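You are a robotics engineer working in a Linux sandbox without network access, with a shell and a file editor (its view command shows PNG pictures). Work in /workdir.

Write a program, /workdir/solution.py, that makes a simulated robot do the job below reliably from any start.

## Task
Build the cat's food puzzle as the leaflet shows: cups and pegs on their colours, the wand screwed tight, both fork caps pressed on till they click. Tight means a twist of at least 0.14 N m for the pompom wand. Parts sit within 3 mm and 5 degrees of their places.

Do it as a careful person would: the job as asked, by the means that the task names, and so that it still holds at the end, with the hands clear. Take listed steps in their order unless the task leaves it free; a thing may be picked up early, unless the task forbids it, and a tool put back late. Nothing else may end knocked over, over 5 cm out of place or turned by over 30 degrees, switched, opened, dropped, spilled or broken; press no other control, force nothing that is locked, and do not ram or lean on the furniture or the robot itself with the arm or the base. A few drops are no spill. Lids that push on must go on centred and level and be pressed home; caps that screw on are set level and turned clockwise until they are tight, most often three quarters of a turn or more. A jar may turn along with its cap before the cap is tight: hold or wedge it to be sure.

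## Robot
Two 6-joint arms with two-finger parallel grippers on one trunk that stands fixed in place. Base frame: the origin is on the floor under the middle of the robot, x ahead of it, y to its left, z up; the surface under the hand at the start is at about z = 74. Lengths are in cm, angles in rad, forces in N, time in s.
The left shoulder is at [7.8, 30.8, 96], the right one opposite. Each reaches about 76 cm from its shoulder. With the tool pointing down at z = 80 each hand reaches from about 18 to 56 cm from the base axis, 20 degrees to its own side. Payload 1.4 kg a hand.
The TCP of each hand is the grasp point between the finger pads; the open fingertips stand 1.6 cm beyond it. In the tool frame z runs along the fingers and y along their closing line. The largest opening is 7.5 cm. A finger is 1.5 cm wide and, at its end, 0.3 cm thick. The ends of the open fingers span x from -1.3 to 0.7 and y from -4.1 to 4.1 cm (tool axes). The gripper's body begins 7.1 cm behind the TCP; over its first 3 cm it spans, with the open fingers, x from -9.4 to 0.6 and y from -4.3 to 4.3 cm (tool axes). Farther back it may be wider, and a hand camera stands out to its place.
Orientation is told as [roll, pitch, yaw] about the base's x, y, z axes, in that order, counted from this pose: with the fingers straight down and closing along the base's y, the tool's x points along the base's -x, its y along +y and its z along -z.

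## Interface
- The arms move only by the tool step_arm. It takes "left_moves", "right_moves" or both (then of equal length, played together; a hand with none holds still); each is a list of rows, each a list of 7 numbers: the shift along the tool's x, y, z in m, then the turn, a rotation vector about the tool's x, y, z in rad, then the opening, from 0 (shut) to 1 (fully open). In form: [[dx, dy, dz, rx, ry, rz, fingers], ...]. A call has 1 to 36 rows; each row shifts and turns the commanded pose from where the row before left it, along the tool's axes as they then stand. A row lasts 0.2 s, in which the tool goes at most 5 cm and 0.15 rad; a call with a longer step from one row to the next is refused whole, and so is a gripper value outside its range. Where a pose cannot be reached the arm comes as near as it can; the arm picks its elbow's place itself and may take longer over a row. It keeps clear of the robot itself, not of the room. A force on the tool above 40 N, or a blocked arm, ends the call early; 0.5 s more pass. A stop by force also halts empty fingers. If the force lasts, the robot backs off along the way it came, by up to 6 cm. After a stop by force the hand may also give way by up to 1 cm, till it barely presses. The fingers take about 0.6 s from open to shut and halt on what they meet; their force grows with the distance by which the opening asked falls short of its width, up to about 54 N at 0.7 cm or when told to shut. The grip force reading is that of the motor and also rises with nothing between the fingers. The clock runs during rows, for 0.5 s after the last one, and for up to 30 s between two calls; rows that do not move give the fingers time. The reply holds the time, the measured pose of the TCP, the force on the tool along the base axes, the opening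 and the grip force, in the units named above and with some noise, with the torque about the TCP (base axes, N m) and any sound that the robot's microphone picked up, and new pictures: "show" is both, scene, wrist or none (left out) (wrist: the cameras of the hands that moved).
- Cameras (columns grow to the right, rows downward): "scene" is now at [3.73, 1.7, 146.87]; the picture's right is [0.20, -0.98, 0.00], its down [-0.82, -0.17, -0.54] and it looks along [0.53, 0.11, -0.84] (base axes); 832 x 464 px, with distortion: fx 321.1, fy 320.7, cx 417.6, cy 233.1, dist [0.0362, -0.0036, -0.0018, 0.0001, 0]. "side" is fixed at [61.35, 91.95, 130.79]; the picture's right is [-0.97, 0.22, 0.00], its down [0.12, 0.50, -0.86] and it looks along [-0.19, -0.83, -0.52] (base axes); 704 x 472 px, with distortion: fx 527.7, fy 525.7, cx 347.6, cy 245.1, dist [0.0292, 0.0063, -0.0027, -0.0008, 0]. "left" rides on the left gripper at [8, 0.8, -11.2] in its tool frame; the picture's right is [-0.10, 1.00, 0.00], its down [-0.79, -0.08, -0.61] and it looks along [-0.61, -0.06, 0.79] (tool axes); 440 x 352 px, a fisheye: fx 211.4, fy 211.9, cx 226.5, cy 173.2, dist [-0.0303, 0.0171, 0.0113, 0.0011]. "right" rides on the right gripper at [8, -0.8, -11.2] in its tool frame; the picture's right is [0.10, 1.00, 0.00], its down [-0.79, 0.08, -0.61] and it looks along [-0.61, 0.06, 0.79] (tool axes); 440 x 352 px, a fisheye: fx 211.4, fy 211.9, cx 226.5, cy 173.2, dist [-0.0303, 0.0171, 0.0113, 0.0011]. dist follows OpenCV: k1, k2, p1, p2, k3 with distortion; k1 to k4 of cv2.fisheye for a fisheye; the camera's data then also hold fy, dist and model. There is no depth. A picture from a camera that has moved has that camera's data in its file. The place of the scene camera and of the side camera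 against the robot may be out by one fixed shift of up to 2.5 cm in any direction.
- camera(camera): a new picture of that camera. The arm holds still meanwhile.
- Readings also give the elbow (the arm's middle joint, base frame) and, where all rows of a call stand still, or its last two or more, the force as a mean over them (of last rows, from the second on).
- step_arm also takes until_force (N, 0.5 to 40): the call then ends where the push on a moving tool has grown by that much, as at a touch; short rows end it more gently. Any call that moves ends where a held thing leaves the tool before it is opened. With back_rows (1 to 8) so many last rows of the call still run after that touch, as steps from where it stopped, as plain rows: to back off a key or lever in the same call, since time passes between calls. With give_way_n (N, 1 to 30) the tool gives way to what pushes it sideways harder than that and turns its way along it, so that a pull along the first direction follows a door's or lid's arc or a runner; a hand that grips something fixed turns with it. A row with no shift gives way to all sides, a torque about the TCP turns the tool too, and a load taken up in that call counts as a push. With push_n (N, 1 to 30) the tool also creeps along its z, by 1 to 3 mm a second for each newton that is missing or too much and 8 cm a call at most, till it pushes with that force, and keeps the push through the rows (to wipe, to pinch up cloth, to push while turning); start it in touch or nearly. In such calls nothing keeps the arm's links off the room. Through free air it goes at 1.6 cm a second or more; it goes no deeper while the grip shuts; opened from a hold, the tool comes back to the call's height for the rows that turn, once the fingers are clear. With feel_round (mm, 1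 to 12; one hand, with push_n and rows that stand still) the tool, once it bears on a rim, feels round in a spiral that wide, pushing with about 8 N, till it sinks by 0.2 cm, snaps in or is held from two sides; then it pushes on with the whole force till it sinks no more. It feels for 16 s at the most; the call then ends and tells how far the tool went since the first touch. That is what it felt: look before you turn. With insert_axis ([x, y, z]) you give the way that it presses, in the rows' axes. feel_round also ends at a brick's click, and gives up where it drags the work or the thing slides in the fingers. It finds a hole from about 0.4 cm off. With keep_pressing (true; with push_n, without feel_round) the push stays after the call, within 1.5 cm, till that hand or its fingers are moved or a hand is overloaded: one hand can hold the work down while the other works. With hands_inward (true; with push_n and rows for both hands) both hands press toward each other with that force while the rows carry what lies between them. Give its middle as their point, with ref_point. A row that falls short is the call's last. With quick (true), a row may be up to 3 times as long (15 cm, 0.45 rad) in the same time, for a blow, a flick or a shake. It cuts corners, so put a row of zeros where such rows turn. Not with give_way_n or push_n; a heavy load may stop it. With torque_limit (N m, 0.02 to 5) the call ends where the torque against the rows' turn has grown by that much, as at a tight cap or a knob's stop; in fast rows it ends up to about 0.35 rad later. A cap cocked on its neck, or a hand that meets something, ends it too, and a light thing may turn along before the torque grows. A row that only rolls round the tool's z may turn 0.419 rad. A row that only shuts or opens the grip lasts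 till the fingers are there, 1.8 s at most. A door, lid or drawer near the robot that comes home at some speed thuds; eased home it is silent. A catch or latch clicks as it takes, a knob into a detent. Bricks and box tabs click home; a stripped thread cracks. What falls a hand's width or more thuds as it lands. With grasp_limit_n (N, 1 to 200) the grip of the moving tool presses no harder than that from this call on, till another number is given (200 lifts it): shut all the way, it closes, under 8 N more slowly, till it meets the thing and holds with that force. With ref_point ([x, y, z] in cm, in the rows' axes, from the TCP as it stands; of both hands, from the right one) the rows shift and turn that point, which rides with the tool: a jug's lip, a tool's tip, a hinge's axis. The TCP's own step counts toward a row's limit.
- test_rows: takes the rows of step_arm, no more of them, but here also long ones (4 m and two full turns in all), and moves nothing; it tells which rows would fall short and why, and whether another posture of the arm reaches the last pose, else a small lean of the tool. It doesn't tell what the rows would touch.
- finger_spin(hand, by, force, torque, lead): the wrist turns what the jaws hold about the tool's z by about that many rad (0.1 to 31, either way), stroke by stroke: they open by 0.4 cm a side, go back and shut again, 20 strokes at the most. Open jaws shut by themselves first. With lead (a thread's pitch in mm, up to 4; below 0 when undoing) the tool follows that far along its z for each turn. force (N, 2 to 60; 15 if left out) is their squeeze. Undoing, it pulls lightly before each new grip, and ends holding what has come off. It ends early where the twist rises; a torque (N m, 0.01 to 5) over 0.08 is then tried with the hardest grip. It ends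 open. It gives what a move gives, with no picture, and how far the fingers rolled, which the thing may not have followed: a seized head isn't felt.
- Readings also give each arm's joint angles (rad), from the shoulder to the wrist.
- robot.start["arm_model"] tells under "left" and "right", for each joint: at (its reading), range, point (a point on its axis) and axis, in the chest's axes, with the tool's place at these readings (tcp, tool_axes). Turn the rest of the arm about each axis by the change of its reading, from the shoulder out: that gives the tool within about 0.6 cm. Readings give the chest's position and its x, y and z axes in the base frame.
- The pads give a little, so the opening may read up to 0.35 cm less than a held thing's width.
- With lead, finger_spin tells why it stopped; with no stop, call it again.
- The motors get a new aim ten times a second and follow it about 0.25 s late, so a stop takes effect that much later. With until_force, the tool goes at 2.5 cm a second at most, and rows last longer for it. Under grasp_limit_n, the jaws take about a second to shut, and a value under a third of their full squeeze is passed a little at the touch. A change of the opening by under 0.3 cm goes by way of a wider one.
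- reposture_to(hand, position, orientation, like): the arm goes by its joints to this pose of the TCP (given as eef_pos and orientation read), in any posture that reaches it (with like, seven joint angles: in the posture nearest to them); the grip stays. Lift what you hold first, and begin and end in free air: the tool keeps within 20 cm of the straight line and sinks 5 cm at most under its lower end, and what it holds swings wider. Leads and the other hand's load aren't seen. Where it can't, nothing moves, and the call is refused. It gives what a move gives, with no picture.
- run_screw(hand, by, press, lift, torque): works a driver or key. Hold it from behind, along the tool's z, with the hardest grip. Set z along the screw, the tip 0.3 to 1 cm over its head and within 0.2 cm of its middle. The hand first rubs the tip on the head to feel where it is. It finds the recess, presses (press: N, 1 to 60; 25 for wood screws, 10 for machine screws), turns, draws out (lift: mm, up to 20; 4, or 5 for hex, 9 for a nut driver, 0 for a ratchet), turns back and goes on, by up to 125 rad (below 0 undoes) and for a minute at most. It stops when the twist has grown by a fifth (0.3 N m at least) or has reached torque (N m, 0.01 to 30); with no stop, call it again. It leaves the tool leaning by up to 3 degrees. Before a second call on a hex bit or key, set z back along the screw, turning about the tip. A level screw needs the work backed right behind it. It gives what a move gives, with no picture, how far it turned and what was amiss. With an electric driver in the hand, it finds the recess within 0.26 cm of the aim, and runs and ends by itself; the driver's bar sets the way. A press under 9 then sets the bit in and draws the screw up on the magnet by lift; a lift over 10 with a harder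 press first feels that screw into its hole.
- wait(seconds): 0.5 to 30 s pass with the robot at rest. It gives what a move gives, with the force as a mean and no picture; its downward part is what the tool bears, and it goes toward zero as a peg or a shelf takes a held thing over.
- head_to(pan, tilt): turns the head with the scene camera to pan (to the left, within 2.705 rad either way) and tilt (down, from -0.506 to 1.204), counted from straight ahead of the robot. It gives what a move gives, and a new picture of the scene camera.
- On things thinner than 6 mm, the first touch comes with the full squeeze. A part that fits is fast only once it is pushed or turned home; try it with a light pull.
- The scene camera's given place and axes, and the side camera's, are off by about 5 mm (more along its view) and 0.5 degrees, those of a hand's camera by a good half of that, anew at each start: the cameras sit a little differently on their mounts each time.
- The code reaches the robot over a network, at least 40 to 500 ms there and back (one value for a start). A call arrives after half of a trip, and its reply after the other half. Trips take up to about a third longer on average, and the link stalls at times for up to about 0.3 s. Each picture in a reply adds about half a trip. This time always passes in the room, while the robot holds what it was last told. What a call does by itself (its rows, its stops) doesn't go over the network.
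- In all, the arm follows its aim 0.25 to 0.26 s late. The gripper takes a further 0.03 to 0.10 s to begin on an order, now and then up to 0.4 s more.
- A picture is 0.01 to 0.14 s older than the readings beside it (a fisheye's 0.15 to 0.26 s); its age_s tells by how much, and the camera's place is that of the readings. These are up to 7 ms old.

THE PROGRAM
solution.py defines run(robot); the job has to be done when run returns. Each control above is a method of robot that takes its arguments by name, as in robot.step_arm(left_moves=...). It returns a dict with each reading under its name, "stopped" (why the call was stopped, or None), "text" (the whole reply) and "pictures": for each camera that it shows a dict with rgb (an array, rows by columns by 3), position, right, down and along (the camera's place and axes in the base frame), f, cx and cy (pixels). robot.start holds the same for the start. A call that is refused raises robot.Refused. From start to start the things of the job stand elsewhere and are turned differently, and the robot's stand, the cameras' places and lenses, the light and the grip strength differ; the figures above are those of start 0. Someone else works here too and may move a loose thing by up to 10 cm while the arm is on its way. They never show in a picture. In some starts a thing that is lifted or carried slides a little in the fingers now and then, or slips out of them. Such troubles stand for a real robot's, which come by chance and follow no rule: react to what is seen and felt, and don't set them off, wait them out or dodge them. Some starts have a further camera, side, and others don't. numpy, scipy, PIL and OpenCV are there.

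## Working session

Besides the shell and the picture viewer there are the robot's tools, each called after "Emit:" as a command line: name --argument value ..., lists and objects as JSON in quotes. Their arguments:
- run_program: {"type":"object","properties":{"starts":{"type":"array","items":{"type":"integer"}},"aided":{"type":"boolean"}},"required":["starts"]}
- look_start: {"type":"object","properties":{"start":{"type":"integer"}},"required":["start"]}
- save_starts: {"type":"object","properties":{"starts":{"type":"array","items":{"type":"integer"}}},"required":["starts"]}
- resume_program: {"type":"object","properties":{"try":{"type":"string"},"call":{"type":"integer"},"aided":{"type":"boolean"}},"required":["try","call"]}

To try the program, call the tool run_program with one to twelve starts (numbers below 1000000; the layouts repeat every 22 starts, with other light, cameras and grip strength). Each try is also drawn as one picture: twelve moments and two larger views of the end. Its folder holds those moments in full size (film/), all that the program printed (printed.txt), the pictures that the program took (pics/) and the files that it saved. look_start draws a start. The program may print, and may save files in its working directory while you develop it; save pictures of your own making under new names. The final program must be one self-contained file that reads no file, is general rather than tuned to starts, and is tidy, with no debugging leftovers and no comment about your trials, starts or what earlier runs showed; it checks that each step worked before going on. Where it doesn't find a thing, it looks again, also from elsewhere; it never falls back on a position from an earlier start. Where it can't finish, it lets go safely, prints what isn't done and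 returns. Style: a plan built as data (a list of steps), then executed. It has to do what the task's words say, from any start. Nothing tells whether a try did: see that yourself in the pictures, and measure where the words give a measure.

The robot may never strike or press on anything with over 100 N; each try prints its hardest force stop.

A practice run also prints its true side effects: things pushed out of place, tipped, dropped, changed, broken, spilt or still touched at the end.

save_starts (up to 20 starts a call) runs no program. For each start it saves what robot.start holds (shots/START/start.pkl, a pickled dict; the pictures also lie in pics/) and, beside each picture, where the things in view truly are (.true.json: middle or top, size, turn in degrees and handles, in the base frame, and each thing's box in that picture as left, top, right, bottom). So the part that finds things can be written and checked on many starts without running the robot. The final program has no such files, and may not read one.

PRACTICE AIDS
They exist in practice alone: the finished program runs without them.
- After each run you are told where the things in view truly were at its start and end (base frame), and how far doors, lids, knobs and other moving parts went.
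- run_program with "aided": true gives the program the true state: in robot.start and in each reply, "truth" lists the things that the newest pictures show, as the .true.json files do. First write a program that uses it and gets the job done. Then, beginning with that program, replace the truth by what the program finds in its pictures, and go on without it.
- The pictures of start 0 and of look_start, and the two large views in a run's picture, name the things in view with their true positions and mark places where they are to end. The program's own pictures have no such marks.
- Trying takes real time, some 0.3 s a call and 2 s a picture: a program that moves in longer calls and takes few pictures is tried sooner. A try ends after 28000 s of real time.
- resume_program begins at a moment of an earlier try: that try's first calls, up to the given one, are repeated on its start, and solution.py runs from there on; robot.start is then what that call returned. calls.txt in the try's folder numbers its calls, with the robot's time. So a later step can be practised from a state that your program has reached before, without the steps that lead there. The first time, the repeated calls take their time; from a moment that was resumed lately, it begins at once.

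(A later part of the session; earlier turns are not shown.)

```bash
cd /workdir && cat src/i_skills.py
```

```text
# ----------------------------------------------------------------------------- taking and putting


def headroom(part, tool):
    """How far the hand must withdraw from a grasp for the fingertips to be well above the part."""
    return max(2.0, (apply(part.T, part.shape.corners) - tool[:3, 3]).dot(way_out(tool)).max() + 1.7) + 1.0


def on_stud(world, kind, T):
    """Whether this is the wand, standing on its stud. It may then be fast, and must not be lifted."""
    return kind == "wand" and upright(T) and norm(T[:3, 3] - apply(world.board.T, (*STUD, BOARD_TOP))) < 0.8


def spot(world, view, part):
    """Finds a part anew in a picture from just above it."""
    was, turns = part.T, part.kind not in ROUND or not upright(part.T)
    spread = level_freedom(0.7, 0.12 * turns, 0.15) if part.carrier is None else level_freedom(0.05, 0.005 * turns)
    score, T = best_pose([view], part, world.things(), [was], spread, 400, pivot=part.shape.middle)
    if score < (0.35 if part.carrier is None else 0.15):
        score, T = find_standing(view, part, world.things(), was[:3, 3]) if upright(was) else (0, None)
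        if score < 0.65:
            world.lose(part, was)
            raise Trouble(f"the {part.kind} is not where it was")
        part.put(T)
        raise Changed(f"the {part.kind} lies elsewhere")
    part.put(T, part.carrier)
    moved = between(was, T)
    if norm(moved[3:]) > 1.0 or norm(moved[:3]) > 12 * DEG:
        raise Changed(f"the {part.kind} lies a little otherwise")


def reach_in(arm, T, back):
    """Brings the open fingers round something, starting so far back."""
    arm.move(nudged(arm.target(), between(arm.where(), shifted(T, back))), pace=2.0)
    arm.settle(shifted(T, back), 0.15)
    if arm.move(nudged(arm.target(), between(arm.where(), T)), pace=0.6, until_force=11):
        arm.move(shifted(arm.target(), back), pace=1.0)
        raise Trouble("the fingers met something on their way")
    arm.settle(T, 0.12)


def shut_on(arm, part, grasp, turn, askew=0.13):
    """Shuts the fingers on a part; returns whether they hold it as they should. They may stay wider than the part by askew."""
    arm.move(opening=0, still=1, grasp_limit_n=SQUEEZE.get(part.kind, FULL_SQUEEZE))
    if not max(0.3, grasp.width - grasp.slack) < arm.width < grasp.width + askew:
        arm.move(opening=grasp.width + grasp.play, still=2)
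        return False
    tool = arm.where()
    arm.held, arm.watched, arm.across = part, False, turn[:3, :3] @ grasp.across
    arm.grip = inv(tool) @ gripped(tool, part.T, arm.across)
    arm.show_load()
    return True


def pick(cell, part, leg):
    world, arm, grasp = cell.world, cell.arms[leg.side], leg.grasp
    G = leg.turn @ grasp.G
    cell.shunned.append((arm.side, grasp))
    back = headroom(part, part.T @ G) * way_out(part.T @ G)
    above = shifted(part.T @ G, back)
    above = arm.way_up(above, above[2, 3] + part.middle[2] + 8 - apply(above, LENS)[2])[-1]
    arm.travel(above, opening=grasp.width + grasp.play, look=True)
    views = [arm.look(part.carrier, search=True)]
    spot(world, views[0], part)
    reach_in(arm, part.T @ G, back)
    views.append(arm.look())
    loose = 1.0 if part.carrier is None else 0.25
    fit(views, part, world.things(), level_freedom(0.25, 0.002 if part.kind in ROUND and upright(part.T) else 0.03, 0.12) * loose)
    part.put(part.T, part.carrier)
    arm.settle(part.T @ G, 0.2)
    if not shut_on(arm, part, grasp, leg.turn):
        arm.move(shifted(arm.target(), back), pace=1.0)
        world.lose(part, part.T)
        raise Trouble(f"the fingers did not shut on the {part.kind}")
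    if not on_stud(world, part.kind, arm.load()) and arm.rise(3.2, pace=0.7):
        raise Trouble(f"the {part.kind} did not come free")
    cell.shunned.pop()


def hand_over(world, giver, seats):
    """Passes the held part to the other hand, which can bring it to one of the seats. Returns that seat."""
    part, taker = giver.held, giver.partner
    meeting = best_meeting(world, part, giver.side, [(0.0, Grasp(inv(giver.grip), giver.width, LET_GO))], seats)[2]
    if meeting is None:
        raise Trouble(f"the {part.kind} can't be handed over")
    G, grasp, giver.planned = meeting.turn @ meeting.grasp.G, meeting.grasp, giver.grip
    giver.travel(meeting.T @ inv(giver.grip))
    taker.travel(meeting.T @ G @ at(0, 0, -6), opening=grasp.width + grasp.play + 0.6, look=True)
    giver.watched = True
    giver.look_at_load(giver.both_views(None))
    giver.watched = False
    giver.check_grip(12 * DEG)
    reach_in(taker, part.T @ G @ at(0, 0, -3), -2 * (part.T @ G)[:3, 2])
    fit([taker.look()], part, world.things(), np.diag([0.01] * 3 + [0.15] * 3))
    reach_in(taker, part.T @ G, -3 * (part.T @ G)[:3, 2])
    if not shut_on(taker, part, grasp, meeting.turn, 0.5):
        taker.move(taker.target() @ at(0, 0, -6), pace=1.0)
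        raise Trouble(f"the other hand did not get hold of the {part.kind}")
    giver.held = None
    giver.move(opening=giver.width + 1.3, still=2)
    giver.move(giver.target() @ at(0, 0, -5), pace=1.0)
    giver.park()
    return meeting.seat


def hover(arm, seat, turn, lead=None):
    """Brings the held part to where it enters its seat, by sight: straight above it, or at the pose lead in the seat's frame.

    The grip is first measured higher up, clear of the seat's edges."""
    def entry():
        return seat.entry(turn) if lead is None else seat.T @ lead @ turn

    arm.check_grip()
    arm.travel(raised(entry(), 2.5) @ inv(arm.grip))
    if seat.depth or arm.held.kind in SLENDER:
        arm.ask_to_watch(*[entry()] + [seat.T @ turn] * (lead is not None))
    for first, within in ((True, 0.2), (False, 0.07))[:2 if seat.depth else 1]:
        arm.look_at_load(arm.both_views(seat.carrier, search=first), may_slide=first)
        arm.check_grip()
        if arm.settle(entry(), within) > 0.55:
            raise Trouble(f"the {arm.held.kind} can't be brought over its place")


def let_go(world, arm, seat, turn):
    """Opens the fingers, withdraws them and looks whether the part has stayed."""
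    part = arm.held
    arm.ease()
    arm.move(opening=arm.width + LET_GO + 0.1, still=2)
    T = seat.T @ turn
    if seat.carrier is None:
        T = shifted(T, (arm.load() - T)[:3, 3] * (1, 1, 0))
    arm.held = None
    part.put(T, seat.carrier)
    out = headroom(part, arm.where()) * way_out(arm.where())
    if out[2] < 0.98 * norm(out):
        arm.move(shifted(arm.target(), out / 2), pace=1.0)
    arm.rise(out[2], look=True)
    if not still_there(world, arm.both_views(seat.carrier), part):
        world.lose(part, T)
        raise Trouble(f"the {part.kind} did not stay in its place")


def press_home(arm, home, force):
    """Presses the held part straight down, wherever it stands and turned like home, until it sinks no more."""
    for _ in range(5):
        was = arm.load()
        T = pose(home[:3, :3], was[:3, 3] - 0.3 * UP)
        arm.bear((T, -force * UP, T[:3, 3]))
        if arm.force[2] > 0.7 * force and ((was - arm.load())[2, 3] < 0.15 or (arm.load() - home)[2, 3] < -0.1):
            break


def shed(world, arm):
    """Lays the held part on a free part of the table, however it sits in the fingers. It had best lie with its foot away from the robot."""
    part, here, options = arm.held, arm.where(), []
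    attitudes = [rz(-math.atan2(here[1, 1], here[0, 1]) + math.pi / 2) @ here[:3, :3]] + [tool_axes(0, tilt * DEG) for tilt in (0, 20, 40)]
    for (point, free), aside, R in itertools.product(free_spots(world, part), range(-90, 91, 30), attitudes):
        ahead = unit(np.r_[point - arm_base(arm.side)[:2], 0])
        T = pose(rz(math.atan2(ahead[1], ahead[0]) + aside * DEG) @ R, (*point, 90))
        T = raised(T, 0.2 - clearance(arm.balls(T), [], 99))
        load, spare = T @ arm.grip, min(arm.room(T), arm.room(raised(T, 3)))
        if spare > 0.7:
            options.append((0.06 * norm(point - (38, 0)) + 4 / free + apply(load, part.shape.middle)[2] + 1.5 * load[:3, 2] @ ahead + 2 / spare, T))
    roomy = (T for _, T in sorted(options, key=lambda entry: entry[0]) if clearance(arm.balls(T, spread=2), arm.obstacles(), floor=0) > 1.5)
    T = next(roomy, None)
    if T is None:
        raise Trouble(f"there is nowhere to put the {part.kind}")
    arm.travel(raised(T, 3), pace=2.0)
    arm.move(T, pace=0.6, until_force=8)
    arm.show_load()
    arm.held = None
    world.lose(part, part.T)
    arm.move(opening=arm.width + 2, still=3)
    arm.rise(9)


def set_down(arm, seat, turn):
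    """Puts the held part on the table."""
    hover(arm, seat, turn)
    press_home(arm, seat.T @ turn, 2.0)


def has_sunk(arm, seat, proud):
    """Whether the readings tell that the held part is past the rim of its seat."""
    return (arm.load() - seat.T)[2, 3] < max(seat.depth - 0.45, proud + 0.15)


def sink_straight(arm, seat, turn, proud):
    """Lowers the held part gently, keeping it over the middle of its seat, until it is down or something bears it."""
    free = arm.lag()[2]
    for _ in range(9):
        miss = between(arm.load(), seat.T @ turn)
        if -miss[5] < proud + (0.0 if arm.held.kind == "drum" else 0.3) or arm.lag()[2] < free - 0.3:
            break
        step = 0.5 if has_sunk(arm, seat, proud) else 0.27
        arm.move(nudged(arm.target() @ arm.grip, np.r_[0.5 * miss[:5], -step]) @ inv(arm.grip), pace=step)


def rub_in(arm, seat, turn):
    """Rubs the held part lightly to and fro on the rim of its seat, strip by strip, until it sinks."""
    aside, amends = unit(arm.where()[:3, 1] * (1, 1, 0)), np.zeros(3)
    for ahead, wide in ((0, 0.55), (0, -0.7), (0.15, 0.75), (-0.15, -0.8), (0.28, 0.9), (-0.28, -0.9)):
        middle = shifted(seat.T @ turn, ahead * np.cross(aside, UP))
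        miss = (middle - arm.load())[:3, 3]
        amends += (0.7 * miss - 0.3 * aside * (miss @ aside)) * (1, 1, 0)
        middle = shifted(middle, amends - (miss[2] + 0.05) * UP)
        way = [nudged(middle, np.r_[DEG * math.sin(phase / 2) * UP, wide * math.sin(phase) * aside]) for phase in np.arange(1, 13) * math.pi / 3]
        arm.bear(*[(T, -2.5 * UP, T[:3, 3]) for T in way], pace=3.0)
        if has_sunk(arm, seat, 0.0):
            break


def feel_in(arm):
    """Lets the robot feel round for the held part's seat."""
    arm.move(still=3, push_n=8, feel_round=4, insert_axis=(-UP @ arm.target()[:3, :3]).tolist())
    arm.aim, arm.adrift = arm.told, True


def hook_in(arm, seat, turn, hook):
    """Dips a corner of the held part into its seat, draws it snug against the wall there and levels the part."""
    def stage(M, draw, down):
        return seat.T @ M @ turn, seat.T[:3, :3] @ (draw * hook.pull - down * UP), apply(seat.T @ M, hook.corner)

    def at_corner(lean, deeper):
        return hook.at(apply(inv(seat.T) @ arm.load() @ inv(turn), hook.corner) + deeper * (hook.pull - UP), lean)

    hover(arm, seat, turn, hook.poses(seat.depth)[0])
    landed = hook.at(hook.corner - hook.short + (seat.depth - 0.05) * UP)
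    arm.bear(stage(landed, 0, 0), stage(raised(landed, -0.1), 0, 2.5))
    arm.bear(stage(hook.poses(seat.depth)[1], 1.8, 2.5))
    for _ in range(3):
        was = arm.load()
        arm.bear(stage(at_corner(1, 0.1), 2.0, 2.5))
        if norm((was - arm.load())[:3, 3]) < 0.12:
            break
    arm.bear(stage(at_corner(0, 0.1), 1.5, 3.0))


def fit_hooks(arm, seat, turn, hooks):
    """Those of the hooks that arm and hand have room for, the roomiest first."""
    things, options = arm.obstacles(), []
    for hook in hooks:
        tools = [seat.T @ M @ turn @ inv(arm.grip) for M in hook.poses(seat.depth)]
        spare = min(arm.room(T) for T in tools + [raised(tools[0], 3)])
        gap = clearance(np.vstack([arm.balls(T, loaded=False) for T in tools]), things, 1.0)
        if spare > 0.1 and gap > 0.05:
            options.append((min(spare, 2) / 2 + gap, hook))
    return [hook for _, hook in sorted(options, key=lambda entry: -entry[0])]


def sits_home(arm, seat, turn, proud):
    """Whether the held part has reached the bottom of its seat. Where the readings leave doubt, new pictures decide."""
    def within(lowest, highest):
        miss = between(seat.T @ turn, arm.load())
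        return lowest < miss[5] - proud < highest and norm(miss[3:5]) < 0.7 and norm(miss[:2]) < 7 * DEG

    if arm.held.kind in FEET and within(-0.5, 0.1):
        return True
    arm.look_at_load(arm.both_views(seat.carrier), may_slide=not within(-0.5, 0.25))
    return within(-0.5, 0.25)


def press_in(arm, seat, turn, proud=0.0):
    """Puts the held part into its seat and presses it home, or to proud above that."""
    kind = arm.held.kind
    for attempt in range(5):
        hover(arm, seat, turn)
        sink_straight(arm, seat, turn, proud)
        if not has_sunk(arm, seat, proud):
            if attempt == 2:
                feel_in(arm)
            elif kind != "wand":
                rub_in(arm, seat, turn)
        if kind == "wand" or has_sunk(arm, seat, proud + 0.3):
            if kind != "drum" or (arm.load() - seat.T)[2, 3] > 0.1:
                press_home(arm, seat.T @ turn, 6.0 if kind in FEET else 2.5)
            if sits_home(arm, seat, turn, proud):
                return
        arm.ease()
        arm.rise(max(1.0, (seat.entry(turn) - arm.load())[2, 3] + 0.5), pace=0.6)
    raise Trouble(f"the {kind} does not go into its place")


# ----------------------------------------------------------------------------- the wand

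TIGHT = 0.24
POMPOM = 11.5
NUT_RESTS = 0.3
WAND_WAY = (at(0, 0, 1.1), at(0, 0, 0, -25 * DEG), at(0, 0, 0, 25 * DEG))


def strokes(arm, foot, tools):
    """The longest clockwise swing round the wand that the arm has room for, given poses of the tool on the pompom."""
    things = [t for t in arm.obstacles() if t.kind != "wand"]
    swings = []
    for tool in tools:
        ends = []
        for sense in (1, -1):
            way = [turned(tool, sense * a * DEG * UP, foot) for a in range(0, 71, 5)]
            ends.append(list(itertools.takewhile(lambda T: arm.room(T) > 0.7 and clearance(arm.balls(T, False, 1.7), things) > 0.7, way)))
        swings.append(ends[0][:0:-1] + [tool] + ends[1][1:] if ends[0] or len(tools) == 1 else [])
    return max(swings, key=len)


def screw_on(arm, seat, turn):
    """Sets the wand's nut on the stud and turns it stroke by stroke until the twist is high enough."""
    if not on_stud(arm.world, arm.held.kind, arm.load()):
        press_in(arm, seat, turn, NUT_RESTS)
    wand, foot, tool = arm.held, seat.T[:3, 3], arm.where()
    arm.ease()
    arm.partner.park()
    tool = shifted(tool, (foot - apply(arm.load(), (0, 0, POMPOM))) * (1, 1, 0))
    stroke = strokes(arm, foot, [tool])
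    stroke = stroke[next(i for i, T in enumerate(stroke) if T is tool):]
    yaw = math.atan2(*(foot - arm_base(arm.side))[1::-1])
    full = strokes(arm, foot, [pose(tool_axes(yaw, t * DEG), foot + (POMPOM + 0.25) * UP) for t in (20, 30, 10, 38, 45, 52)])
    if len(full) < 5:
        full = strokes(arm, foot, [tool])
    arm.held, idle = None, []
    wand.put(seat.T @ turn, seat.carrier)
    for _ in range(70):
        stopped = arm.move(*stroke, still=2, torque_limit=1.3 * TIGHT)
        usual = np.median(idle) if idle else 0.0
        if not stopped and arm.torque[2] - usual < 0.12:
            idle.append(arm.torque[2])
        elif tighten(arm, foot, usual):
            arm.held, arm.grip = wand, inv(arm.where()) @ seat.T @ turn
            return
        if stopped or norm(arm.lag()) > 0.4:
            arm.ease()
        arm.move(opening=4.4, still=1)
        nearest = min(range(len(full)), key=lambda i: norm(between(arm.target(), full[i])[:3]))
        stroke = full
        if arm.move(*full[nearest::-1]):
            raise Trouble("the hand was stopped at the wand")
        arm.settle(full[0], 0.15)
        arm.move(opening=0, still=1, grasp_limit_n=SQUEEZE["wand"])
        if arm.width < 2.0:
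            arm.move(opening=4.4, still=1)
            arm.rise(4)
            arm.world.lose(wand, wand.T)
            raise Trouble("the wand did not stay on its stud")
    arm.move(opening=4.4, still=1)
    raise Trouble("the wand does not get tight")


def tighten(arm, foot, idle):
    """Turns on by small steps while there is room, at last with the hardest grip. Returns whether the twist stayed high."""
    twists, things = [], [t for t in arm.obstacles() if t.kind != "wand"]
    for k in range(16):
        onward = turned(arm.target(), -2 * DEG * UP, foot)
        roomy = arm.room(onward) > 0.3 and clearance(arm.balls(onward), things) > 0.4
        arm.move(*([onward] if roomy else []), still=3, grasp_limit_n=SQUEEZE["wand"] if k < 8 else FULL_SQUEEZE)
        twists.append(arm.torque[2] - idle)
        if k >= 1 and arm.width > 2.0 and (min(twists[-2:]) > TIGHT or twists[-1] > 1.5 * TIGHT):
            return True
        if k >= 4 and max(twists[-3:]) < 0.08 or k >= 2 and not roomy:
            break
    return False


# ----------------------------------------------------------------------------- the caps

CAP_SINKS = 0.8


def cap_hooks(outward):
    """A cap dips on the side away from the drum."""
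    return [Hook.of("cap", (outward, end)) for end in (-1, 1)]


def clip_on(arm, seat, turn):
    """Hooks the cap over the fork, brings both upright and presses until it clicks."""
    for attempt in range(4):
        hooks = fit_hooks(arm, seat, turn, cap_hooks(np.sign(seat.via[0][0, 3])))
        if not hooks:
            break
        arm.heard = ""
        hook_in(arm, seat, turn, hooks[attempt % len(hooks)])
        amends = np.zeros(6)
        for force in (4, 8, 12, 14, 15, 15, 17, 19):
            home = seat.T @ turn
            T = nudged(raised(home, (arm.load() - home)[2, 3] - 0.1), amends)
            arm.bear((T, -force * UP, T[:3, 3]), pace=0.7, look=force > 12)
            if force > 12:
                arm.look(seat.carrier)
            if "snap" in arm.heard or "click" in arm.heard:
                return
            miss = between(arm.load(), home)
            if force > 12 and miss[5] < -0.45:
                break
            amends += 0.7 * np.clip(miss, -np.repeat((4 * DEG, 0.5), 3), np.repeat((4 * DEG, 0.5), 3)) * (1, 1, 1, 1, 1, 0)
        arm.ease()
        arm.rise(2.5, pace=0.6)
    raise Trouble("the cap does not click on")


# ----------------------------------------------------------------------------- the board


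def drag_board(cell, side, pinch, way):
    """Pinches the board's wall at a cup well and draws the board along a way, bearing some of its weight."""
    world, arm = cell.world, cell.arms[side]
    arm.travel(raised(world.board.T @ pinch, 3.5), opening=3.6, look=True)
    arm.look(world.board, search=True)
    reach_in(arm, world.board.T @ pinch, 3.5 * UP)
    arm.move(opening=0, still=1, grasp_limit_n=FULL_SQUEEZE)
    tools, done, pull, lift = [T @ pinch for T in way], 0, 7.0, 5.0
    for _ in range(24):
        here = arm.where()[:3, 3]
        done = min(range(len(tools)), key=lambda i: norm(tools[i][:3, 3] - here))
        left = (tools[-1][:3, 3] - here) * (1, 1, 0)
        if norm(left) < 0.5 or pull > 30 or not 1.3 < arm.width < 2.4:
            break
        step = left * min(1.0, 1.5 / norm(left))
        T = pose(tools[min(done + 1, len(tools) - 1)][:3, :3], np.r_[(here + step)[:2], tools[0][2, 3]])
        if arm.move(arm.aim_to_push(T, pull * unit(left) + lift * UP, T[:3, 3]), pace=0.7):
            break
        lift += 0.7 * np.clip(arm.force[2] + 5.0 - 12 * max(0.0, arm.where()[2, 3] - tools[0][2, 3]), -4, 4)
        pull += 2.0 * np.clip(0.8 - (arm.where()[:3, 3] - here) @ step / (step @ step), -0.5, 1)
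    arm.ease()
    arm.move(opening=3.6, still=2)
    world.loosen(world.board, 0.7, 0.08, shifted(way[done], (arm.where() - tools[done])[:3, 3] * (1, 1, 0)))
    arm.rise(5)
    cell.close_view(world.board.middle, world.board)
```

```bash
cd /workdir && cat src/h_cell.py src/j_main.py
```

```text
# ----------------------------------------------------------------------------- looking round

KIT = ([("wand", "fork")] + [("fork", "fork")] * 2 + [("fence", "teal")] * 3 + [("tall peg", "orange")] * 3 + [("drum", "purple")]
       + [("cup", colour) for colour in CUP_WELLS] + [("lid", "white")] * 3 + [("cap", "black")] * 2 + [("short peg", "green")] * 2)
HEAD_POSES = [(0.15, 0.95), (0.5, 0.85), (-0.25, 0.85)]
SURE = 0.5


def still_there(world, views, part):
    """Whether pictures show a part in its place. One of wood hardly shows against the board."""
    if support(views, part, world.things())[1] < 15:
        return True
    score, T = best_pose(views, part, world.things(), [part.T], np.diag([0.03] * 3 + [0.12] * 3), 300)
    return score > (0.15 if part.colour == "fork" else 0.3)


class Cell:
    """The robot with its two arms and what it knows of the table."""

    def __init__(self, robot):
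        self.robot, self.world = robot, World()
        self.arms = {side: Arm(robot, self.world, side) for side in SIDE}
        self.arms["left"].partner, self.arms["right"].partner = self.arms["right"], self.arms["left"]
        self.shunned = []
        for kind, colour in KIT:
            part = Thing(kind, SHAPES[kind], colour)
            if kind in HOLDER_PLACES:
                part.carrier, part.local = self.world.holder, HOLDER_PLACES[kind][sum(p.kind == kind for p in self.world.parts)]
            self.world.parts.append(part)

    def loaded_arm(self):
        return next((arm for arm in self.arms.values() if arm.held is not None), None)

    def park(self):
        for arm in sorted(self.arms.values(), key=lambda arm: abs(arm.tool()[1, 3])):
            arm.park()

    def anchor(self, view, base):
        """Fits a head picture's pose to the board and the holder. Returns whether this one shows where it is thought to be."""
        world, wobble = self.world, np.diag([1e-3] * 3 + [0.05] * 3) ** 2
        return world.adopt(view, world.weigh(view, lambda x: nudged(view.given, world.errors("head", x)), wobble,
                                             sorted(world.bases, key=lambda t: t is not base), True))

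    def head_view(self, pan, tilt):
        """A head picture with its pose. A base that doesn't show in its place is looked for anew."""
        world, view = self.world, View(self.robot.head_to(pan=pan, tilt=tilt)["pictures"]["scene"])
        view.hands = [t for arm in self.arms.values() for t in arm.body()]
        for base in (world.board, world.holder):
            if base.T is None or not self.anchor(view, base):
                score, T = find_base(view, base, world.parts)
                if score > 0.3:
                    world.loosen(base, 1.5, 0.05, T)
                    self.anchor(view, base)
        return view

    def survey(self):
        """Finds everything on the table, and learns the errors of arms and cameras."""
        world = self.world
        for arm in self.arms.values():
            arm.move(*arm.way_up(arm.target(), 98)[1:], opening=OPEN, still=1)
        self.park()
        for pan, tilt in HEAD_POSES:
            view = self.head_view(pan, tilt)
            if len(world.bases) == 2:
                break
        else:
            raise Trouble("the board or the holder is not to be seen")
        world.leaflet.T = find_leaflet(view, world.leaflet, world.things())[1]
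        for arm in self.arms.values():
            self.calibrate(arm)
        view = self.head_view(*HEAD_POSES[0])
        world.leaflet.T = find_leaflet(view, world.leaflet, world.things())[1]
        self.find_missing(view, KINDS)

    def calibrate(self, arm):
        """Looks at the board from several postures, high above everything."""
        s, base, middle = SIDE[arm.side], arm_base(arm.side), self.world.board.middle
        ahead = math.atan2(*(middle - base)[1::-1])
        own = np.array([36, 38 * s, 0])
        for tilt, yaw, back in ((20, ahead - 0.7 * s, 14), (0, ahead, 14), (40, ahead, 9), (20, ahead + 0.7 * s, 14),
                                (15, math.atan2(*(middle - own)[1::-1]), norm((middle - own)[:2]))):
            T = pose(tool_axes(yaw, tilt * DEG), (middle[0] - back * math.cos(yaw), middle[1] - back * math.sin(yaw), 94))
            for _ in range(30):
                if arm.room(T) < 2:
                    T = shifted(T, unit(((30, 30 * s, 0) - T[:3, 3]) * (1, 1, 0)))
            arm.travel(T, look=True)
            arm.look_at_fingers()
            arm.look(self.world.board, search=True)
        arm.park()

    def close_view(self, point, base=None, along=UP):
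        """A picture of a place from near by, best along a direction, taken by a free hand; nothing if none can see it."""
        options = [(*option, arm) for arm in self.arms.values() if arm.held is None
                   for option in itertools.islice(arm.viewpoints([np.asarray(point, float)], along, arm.partner.body() if arm.partner.held else ()), 1)]
        if options:
            _, T, arm = min(options, key=lambda entry: entry[0])
            arm.partner.park()
            arm.travel(T, opening=WATCHING, look=True)
            return arm.look(base, search=True)

    def find_missing(self, view, wanted):
        """Looks for the parts whose place isn't known: in a head picture, then from near by, and for the wanted kinds all over the table."""
        world, unsure = self.world, []
        for part in [p for p in world.parts if p.T is None]:
            score, T = (0.0, None) if part in world.last_seen else find_standing(view, part, world.things())
            part.put(T if score > 0.2 else None)
            if score < SURE:
                unsure.append(part)
        for part in unsure:
            if part.T is not None:
                world.lose(part, part.T)
            if part.kind in wanted or part in world.last_seen and world.last_seen[part].vague:
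                self.search(part, view, part.kind in wanted)

    def search(self, part, view, everywhere):
        """Examines what looks like a lost part: in a head picture, round its last place, and then all over the table."""
        world, tried, best = self.world, [], (0.38, None)
        last = world.last_seen[part].middle if part in world.last_seen else None
        spots = [np.array([x, y]) for x in (28, 46, 64) for y in (-44, -24, -4, 16, 36, 56) if everywhere]
        spots.sort(key=lambda p: norm(p - ((50, 0) if last is None else last[:2])))
        views = (self.close_view((*spot[:2], TABLE + 2)) for spot in ([] if last is None else [last]) + spots)
        for view in itertools.chain([view], filter(None, views)):
            for strength, point in sightings(view, part, world.things(), last)[:2]:
                if strength > 0.07 and best[0] < SURE and all(norm(point - p) > 3.5 for p in tried):
                    tried.append(point)
                    best = max(best, self.examine(part, point), key=lambda entry: entry[0])
            if best[0] >= SURE or len(tried) > 7:
                break
        part.put(best[1])
        if part in world.last_seen:
            ghost = world.last_seen[part]
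            ghost.vague = False
            if ghost.fitted and part.T is not None:
                home = world.board.T @ ghost.fitted.local
                if norm(part.middle - apply(home, part.shape.middle)) < 0.4 and (part.kind == "drum" or upright(part.T)):
                    part.put(home, world.board)
                    part.fitted = ghost.fitted

    def examine(self, part, point):
        """Looks at a place from above and from the side for a part in any pose. Returns the best score and pose."""
        views, points, along = [], [], UP
        for within in (6.0, 4.0):
            view = self.close_view(point, along=along)
            seen = [] if view is None else sightings(view, part, self.world.things(), point, within + part.shape.radius / 2)
            if not seen or seen[0][0] < 0.04:
                break
            point, along = seen[0][1], unit(np.cross(UP, point - view.eye))
            views.append(view)
            points.append(point)
        score, T = find_fallen(views, points, part, self.world.things()) if views else (0.0, None)
        if score > 0.38 and part.kind in MOUTHS:
            aside = T[:3, 0 if abs(T[2, 2]) > 0.7 else 2]
            more = (self.close_view(apply(T, part.shape.middle), along=unit(s * aside + 0.6 * UP)) for s in (1, -1))
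            T = find_mouth(itertools.chain(views, filter(None, more)), part, T, self.world.things())
        return score, T

    def review(self, wanted=()):
        """Parks the arms and looks whether the loose parts are still in their places."""
        world = self.world
        self.park()
        view = self.head_view(*HEAD_POSES[0])
        for part in world.parts:
            if part.T is not None and part.carrier is None and all(part is not arm.held for arm in self.arms.values()):
                if len(outline(view, part, world.things()).points) > 12:
                    if best_pose([view], part, world.things(), [part.T], level_freedom(0.5, 0.03), 200)[0] < 0.2:
                        world.lose(part, part.T)
        self.find_missing(view, wanted)

    def inspect(self):
        """Looks at the board from all round. A part that doesn't show in its place is examined, and looked for if it has left it."""
        world, board = self.world, self.world.board
        corners = [(-9, -6), (-8, 5), (9, 6), (10, -5)]
        views = [self.close_view(apply(board.T, (u, v, BOARD_TOP + 3)), board, unit(board.T[:3, :3] @ (u, 2 * v, 16))) for u, v in corners]
        for part in [p for p in world.parts if p.fitted and p.kind in FEET]:
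            near = sorted(filter(None, views), key=lambda view: -len(outline(view, part, world.things()).points))[:2]
            if not still_there(world, near, part):
                closer = [self.close_view(part.middle, board, along) for along in (UP, board.T[:3, 0], board.T[:3, 1])]
                if not still_there(world, list(filter(None, closer)), part):
                    world.lose(part, part.T)


# ----------------------------------------------------------------------------- the plan


@dataclass(eq=False)
class Place:
    """Where a part belongs on the board, how deep it goes in there, and the ways it may come in."""
    kind: str
    local: np.ndarray
    depth: float
    ways: tuple = ((),)
    colour: str = None

    def seats(self, board):
        return [Seat(self.local, board, self.depth, via=way) for way in self.ways]

    def takes(self, part):
        return part.kind == self.kind and self.colour in (None, part.colour)


@dataclass
class Step:
    """One step of the leaflet, with the skill that fastens its parts and the steps that it builds on."""
    name: str
    fasten: object
    places: list
    needs: tuple = ()


PLAN = [
    Step("wand", screw_on, [Place("wand", at(*STUD, BOARD_TOP), 0.7, [WAND_WAY])]),
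    Step("forks", press_in, [Place("fork", at(*p, SUNK), 1.2) for p in FORK_SLOTS[::-1]]),
    Step("drum", press_in, [Place("drum", at(*np.mean(FORK_SLOTS, 0), SUNK + 5.95), 1.9)], ("forks",)),
    Step("caps", clip_on, [Place("cap", at(*p, SUNK + 7.4 - CAP_SINKS), CAP_SINKS, [hook.poses(CAP_SINKS) for hook in cap_hooks(outward)])
                           for p, outward in zip(FORK_SLOTS, (-1, 1))], ("drum",)),
    Step("pegs", press_in, [Place(kind, at(*p, SUNK), 1.2)
                            for kind, colour in (("short peg", "green"), ("tall peg", "orange")) for p in PEG_HOLES[colour]]),
    Step("fences", press_in, [Place("fence", at(*p, SUNK), 1.2) for p in FENCE_SLOTS]),
    Step("cups", press_in, [Place("cup", at(*p, SUNK), 1.2, colour=colour) for colour, p in CUP_WELLS.items()]),
    Step("lids", press_in, [Place("lid", at(*p, SUNK + 2.3), 0.7) for p in CUP_WELLS.values()], ("cups",)),
]


def open_places(world, step):
    return [place for place in step.places if all(part.fitted is not place for part in world.parts)]


def bring_board_near(cell):
    """Draws the empty board to where the arms can work on it, if it doesn't lie there."""
    world = cell.world
    jobs = [(place.kind, place.seats(world.board)) for step in PLAN for place in step.places if place.kind != "lid"]
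    for _ in range(3):
        drag = best_drag(world, jobs)
        if drag is None:
            break
        try:
            drag_board(cell, *drag)
        except Trouble as trouble:
            recover(cell, trouble)


def cramped_first(world, places):
    """The places in the order to fill them: first those that would be hard to get at once the others are filled."""
    def cramp(place):
        others = [Thing(p.kind, SHAPES[p.kind], "wood", world.board.T @ p.local) for p in places if p is not place]
        grasps, things = GRASPS[place.kind], [t for t in world.obstacles() if t.carrier is not None or t not in world.parts] + others
        return min(Choice(world, side, place.kind, seat, grasps, things).best([g.cost for g in grasps])[0]
                   for side in SIDE for seat in place.seats(world.board))

    return sorted(places, key=lambda place: -max(2.0, cramp(place))) if len(places) > 1 else places


def next_carry(cell, places):
    """Chooses a place, a part for it and the first leg of its way there."""
    world, options = cell.world, [(np.inf, None, None, None)]
    planners = ((3.0, functools.partial(route, carries=(1,))), (6.5, route), (11.0, route_by_hand_over), (16.0, makeshift_route))
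    for place in cramped_first(world, places):
        pairs = [(part, seat) for part in world.parts if place.takes(part) and not part.fitted and part.T is not None
                 for seat in place.seats(world.board) if is_free(world, seat, part)]
        for enough, planner in planners:
            for part, seat in pairs:
                cost, legs = planner(world, part, seat, cell.shunned)
                if legs:
                    options.append((cost, place, part, legs[0]))
            if min(cost for cost, *_ in options) < enough:
                return min(options, key=lambda entry: entry[0])[1:]
    return min(options, key=lambda entry: entry[0])[1:]


def destination(world, arm, seats):
    """The best of the seats for the part as it sits in the fingers, and the part's turn in it; nothing if none will do."""
    part, grasp, options = arm.held, Grasp(inv(arm.grip), arm.width, LET_GO), [(np.inf, None)]
    for seat in seats:
        choice = Choice(world, arm.side, part.kind, seat, [grasp], world.obstacles(without=[part]))
        cost, _, s = choice.best()
        options.append((cost + seat.cost, (seat, inv(seat.T) @ choice.variants[s])))
    return min(options, key=lambda entry: entry[0])[1]


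def put_down(world, arm, seats):
    """Brings the held part to the best of the seats. In a place of the plan, it is fastened."""
    part, arm.planned, (seat, turn) = arm.held, arm.grip, destination(world, arm, seats)
    place, skill = next(((place, step.fasten) for step in PLAN for place in step.places
                         if place.takes(part) and np.array_equal(place.local, seat.local)), (None, press_in if seat.depth else set_down))
    skill(arm, seat, turn)
    part.fitted = place
    let_go(world, arm, seat, turn)


def recover(cell, trouble, wanted=()):
    """Draws the hands back and takes stock."""
    print("trouble:", trouble)
    if not isinstance(trouble, Changed):
        try:
            for arm in cell.arms.values():
                if clearance(arm.balls(arm.tool()), arm.obstacles()) < 1.0:
                    arm.rise(4)
            if not cell.loaded_arm():
                cell.review(wanted)
        except Trouble as more:
            print("trouble:", more)


def empty_hands(cell, wanted):
    """Puts down whatever a hand still holds, at last just anyhow."""
    for attempt in range(6):
        world, arm = cell.world, cell.loaded_arm()
        if arm is None:
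            break
        try:
            seats = [seat for seat in resting_places(world, arm.held) if attempt < 2 or not seat.depth]
            if attempt < 4 and destination(world, arm, seats):
                put_down(world, arm, seats)
            else:
                shed(world, arm)
            cell.review(wanted)
        except Trouble as trouble:
            recover(cell, trouble, wanted)


def carry(cell, part, leg, place):
    """Picks a part up and takes it one leg on its way to a place, minding how it slides in the fingers."""
    world, arm, handed = cell.world, cell.arms[leg.side], leg.handed
    pick(cell, part, leg)
    if leg.seat is None:
        shed(world, arm)
        return cell.review([part.kind])
    seats = place.seats(world.board) if leg.seat.local is place.local else [leg.seat]
    for _ in range(5):
        with contextlib.suppress(Changed):
            if not handed and not destination(world, arm, seats):
                spares = resting_places(world, part)
                handed = not destination(world, arm, spares)
                seats = spares
            if handed:
                seats, arm, handed = [hand_over(world, arm, seats)], arm.partner, False
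            else:
                return put_down(world, arm, seats)


def carry_out(cell, step):
    """Brings the step's parts to their places, one carry after the other."""
    world, mishaps, wanted = cell.world, 0, {place.kind for place in step.places}
    for _ in range(4 + 5 * len(step.places)):
        empty_hands(cell, wanted)
        places = open_places(world, step)
        if not places or mishaps > 7 or cell.loaded_arm():
            break
        place, part, leg = next_carry(cell, places)
        try:
            if leg is None:
                mishaps += 3
                raise Trouble(f"no way to get at a part for the {step.name}")
            carry(cell, part, leg, place)
            if part.fitted:
                mishaps, cell.shunned = 0, []
        except Trouble as trouble:
            mishaps += 1
            if cell.loaded_arm():
                cell.shunned.append((leg.side, leg.grasp))
            recover(cell, trouble, wanted)
    empty_hands(cell, wanted)


def build(cell):
    """Takes the steps in their order, looks the work over, and makes good what is amiss."""
    for _ in range(2):
        for step in PLAN:
            if not any(open_places(cell.world, other) for other in PLAN if other.name in step.needs):
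                carry_out(cell, step)
        with contextlib.suppress(Trouble):
            cell.inspect()
        if all(part.fitted for part in cell.world.parts):
            break
        cell.shunned = []
        recover(cell, Trouble("not every part is in its place"), KINDS)


def run(robot):
    cell = Cell(robot)
    try:
        cell.survey()
        bring_board_near(cell)
        build(cell)
        cell.park()
    except (Trouble, robot.Refused) as trouble:
        print("giving up:", trouble)
    missing = [step.name for step in PLAN if open_places(cell.world, step)]
    print("not done: " + ", ".join(missing) if missing else "the puzzle is built")
```

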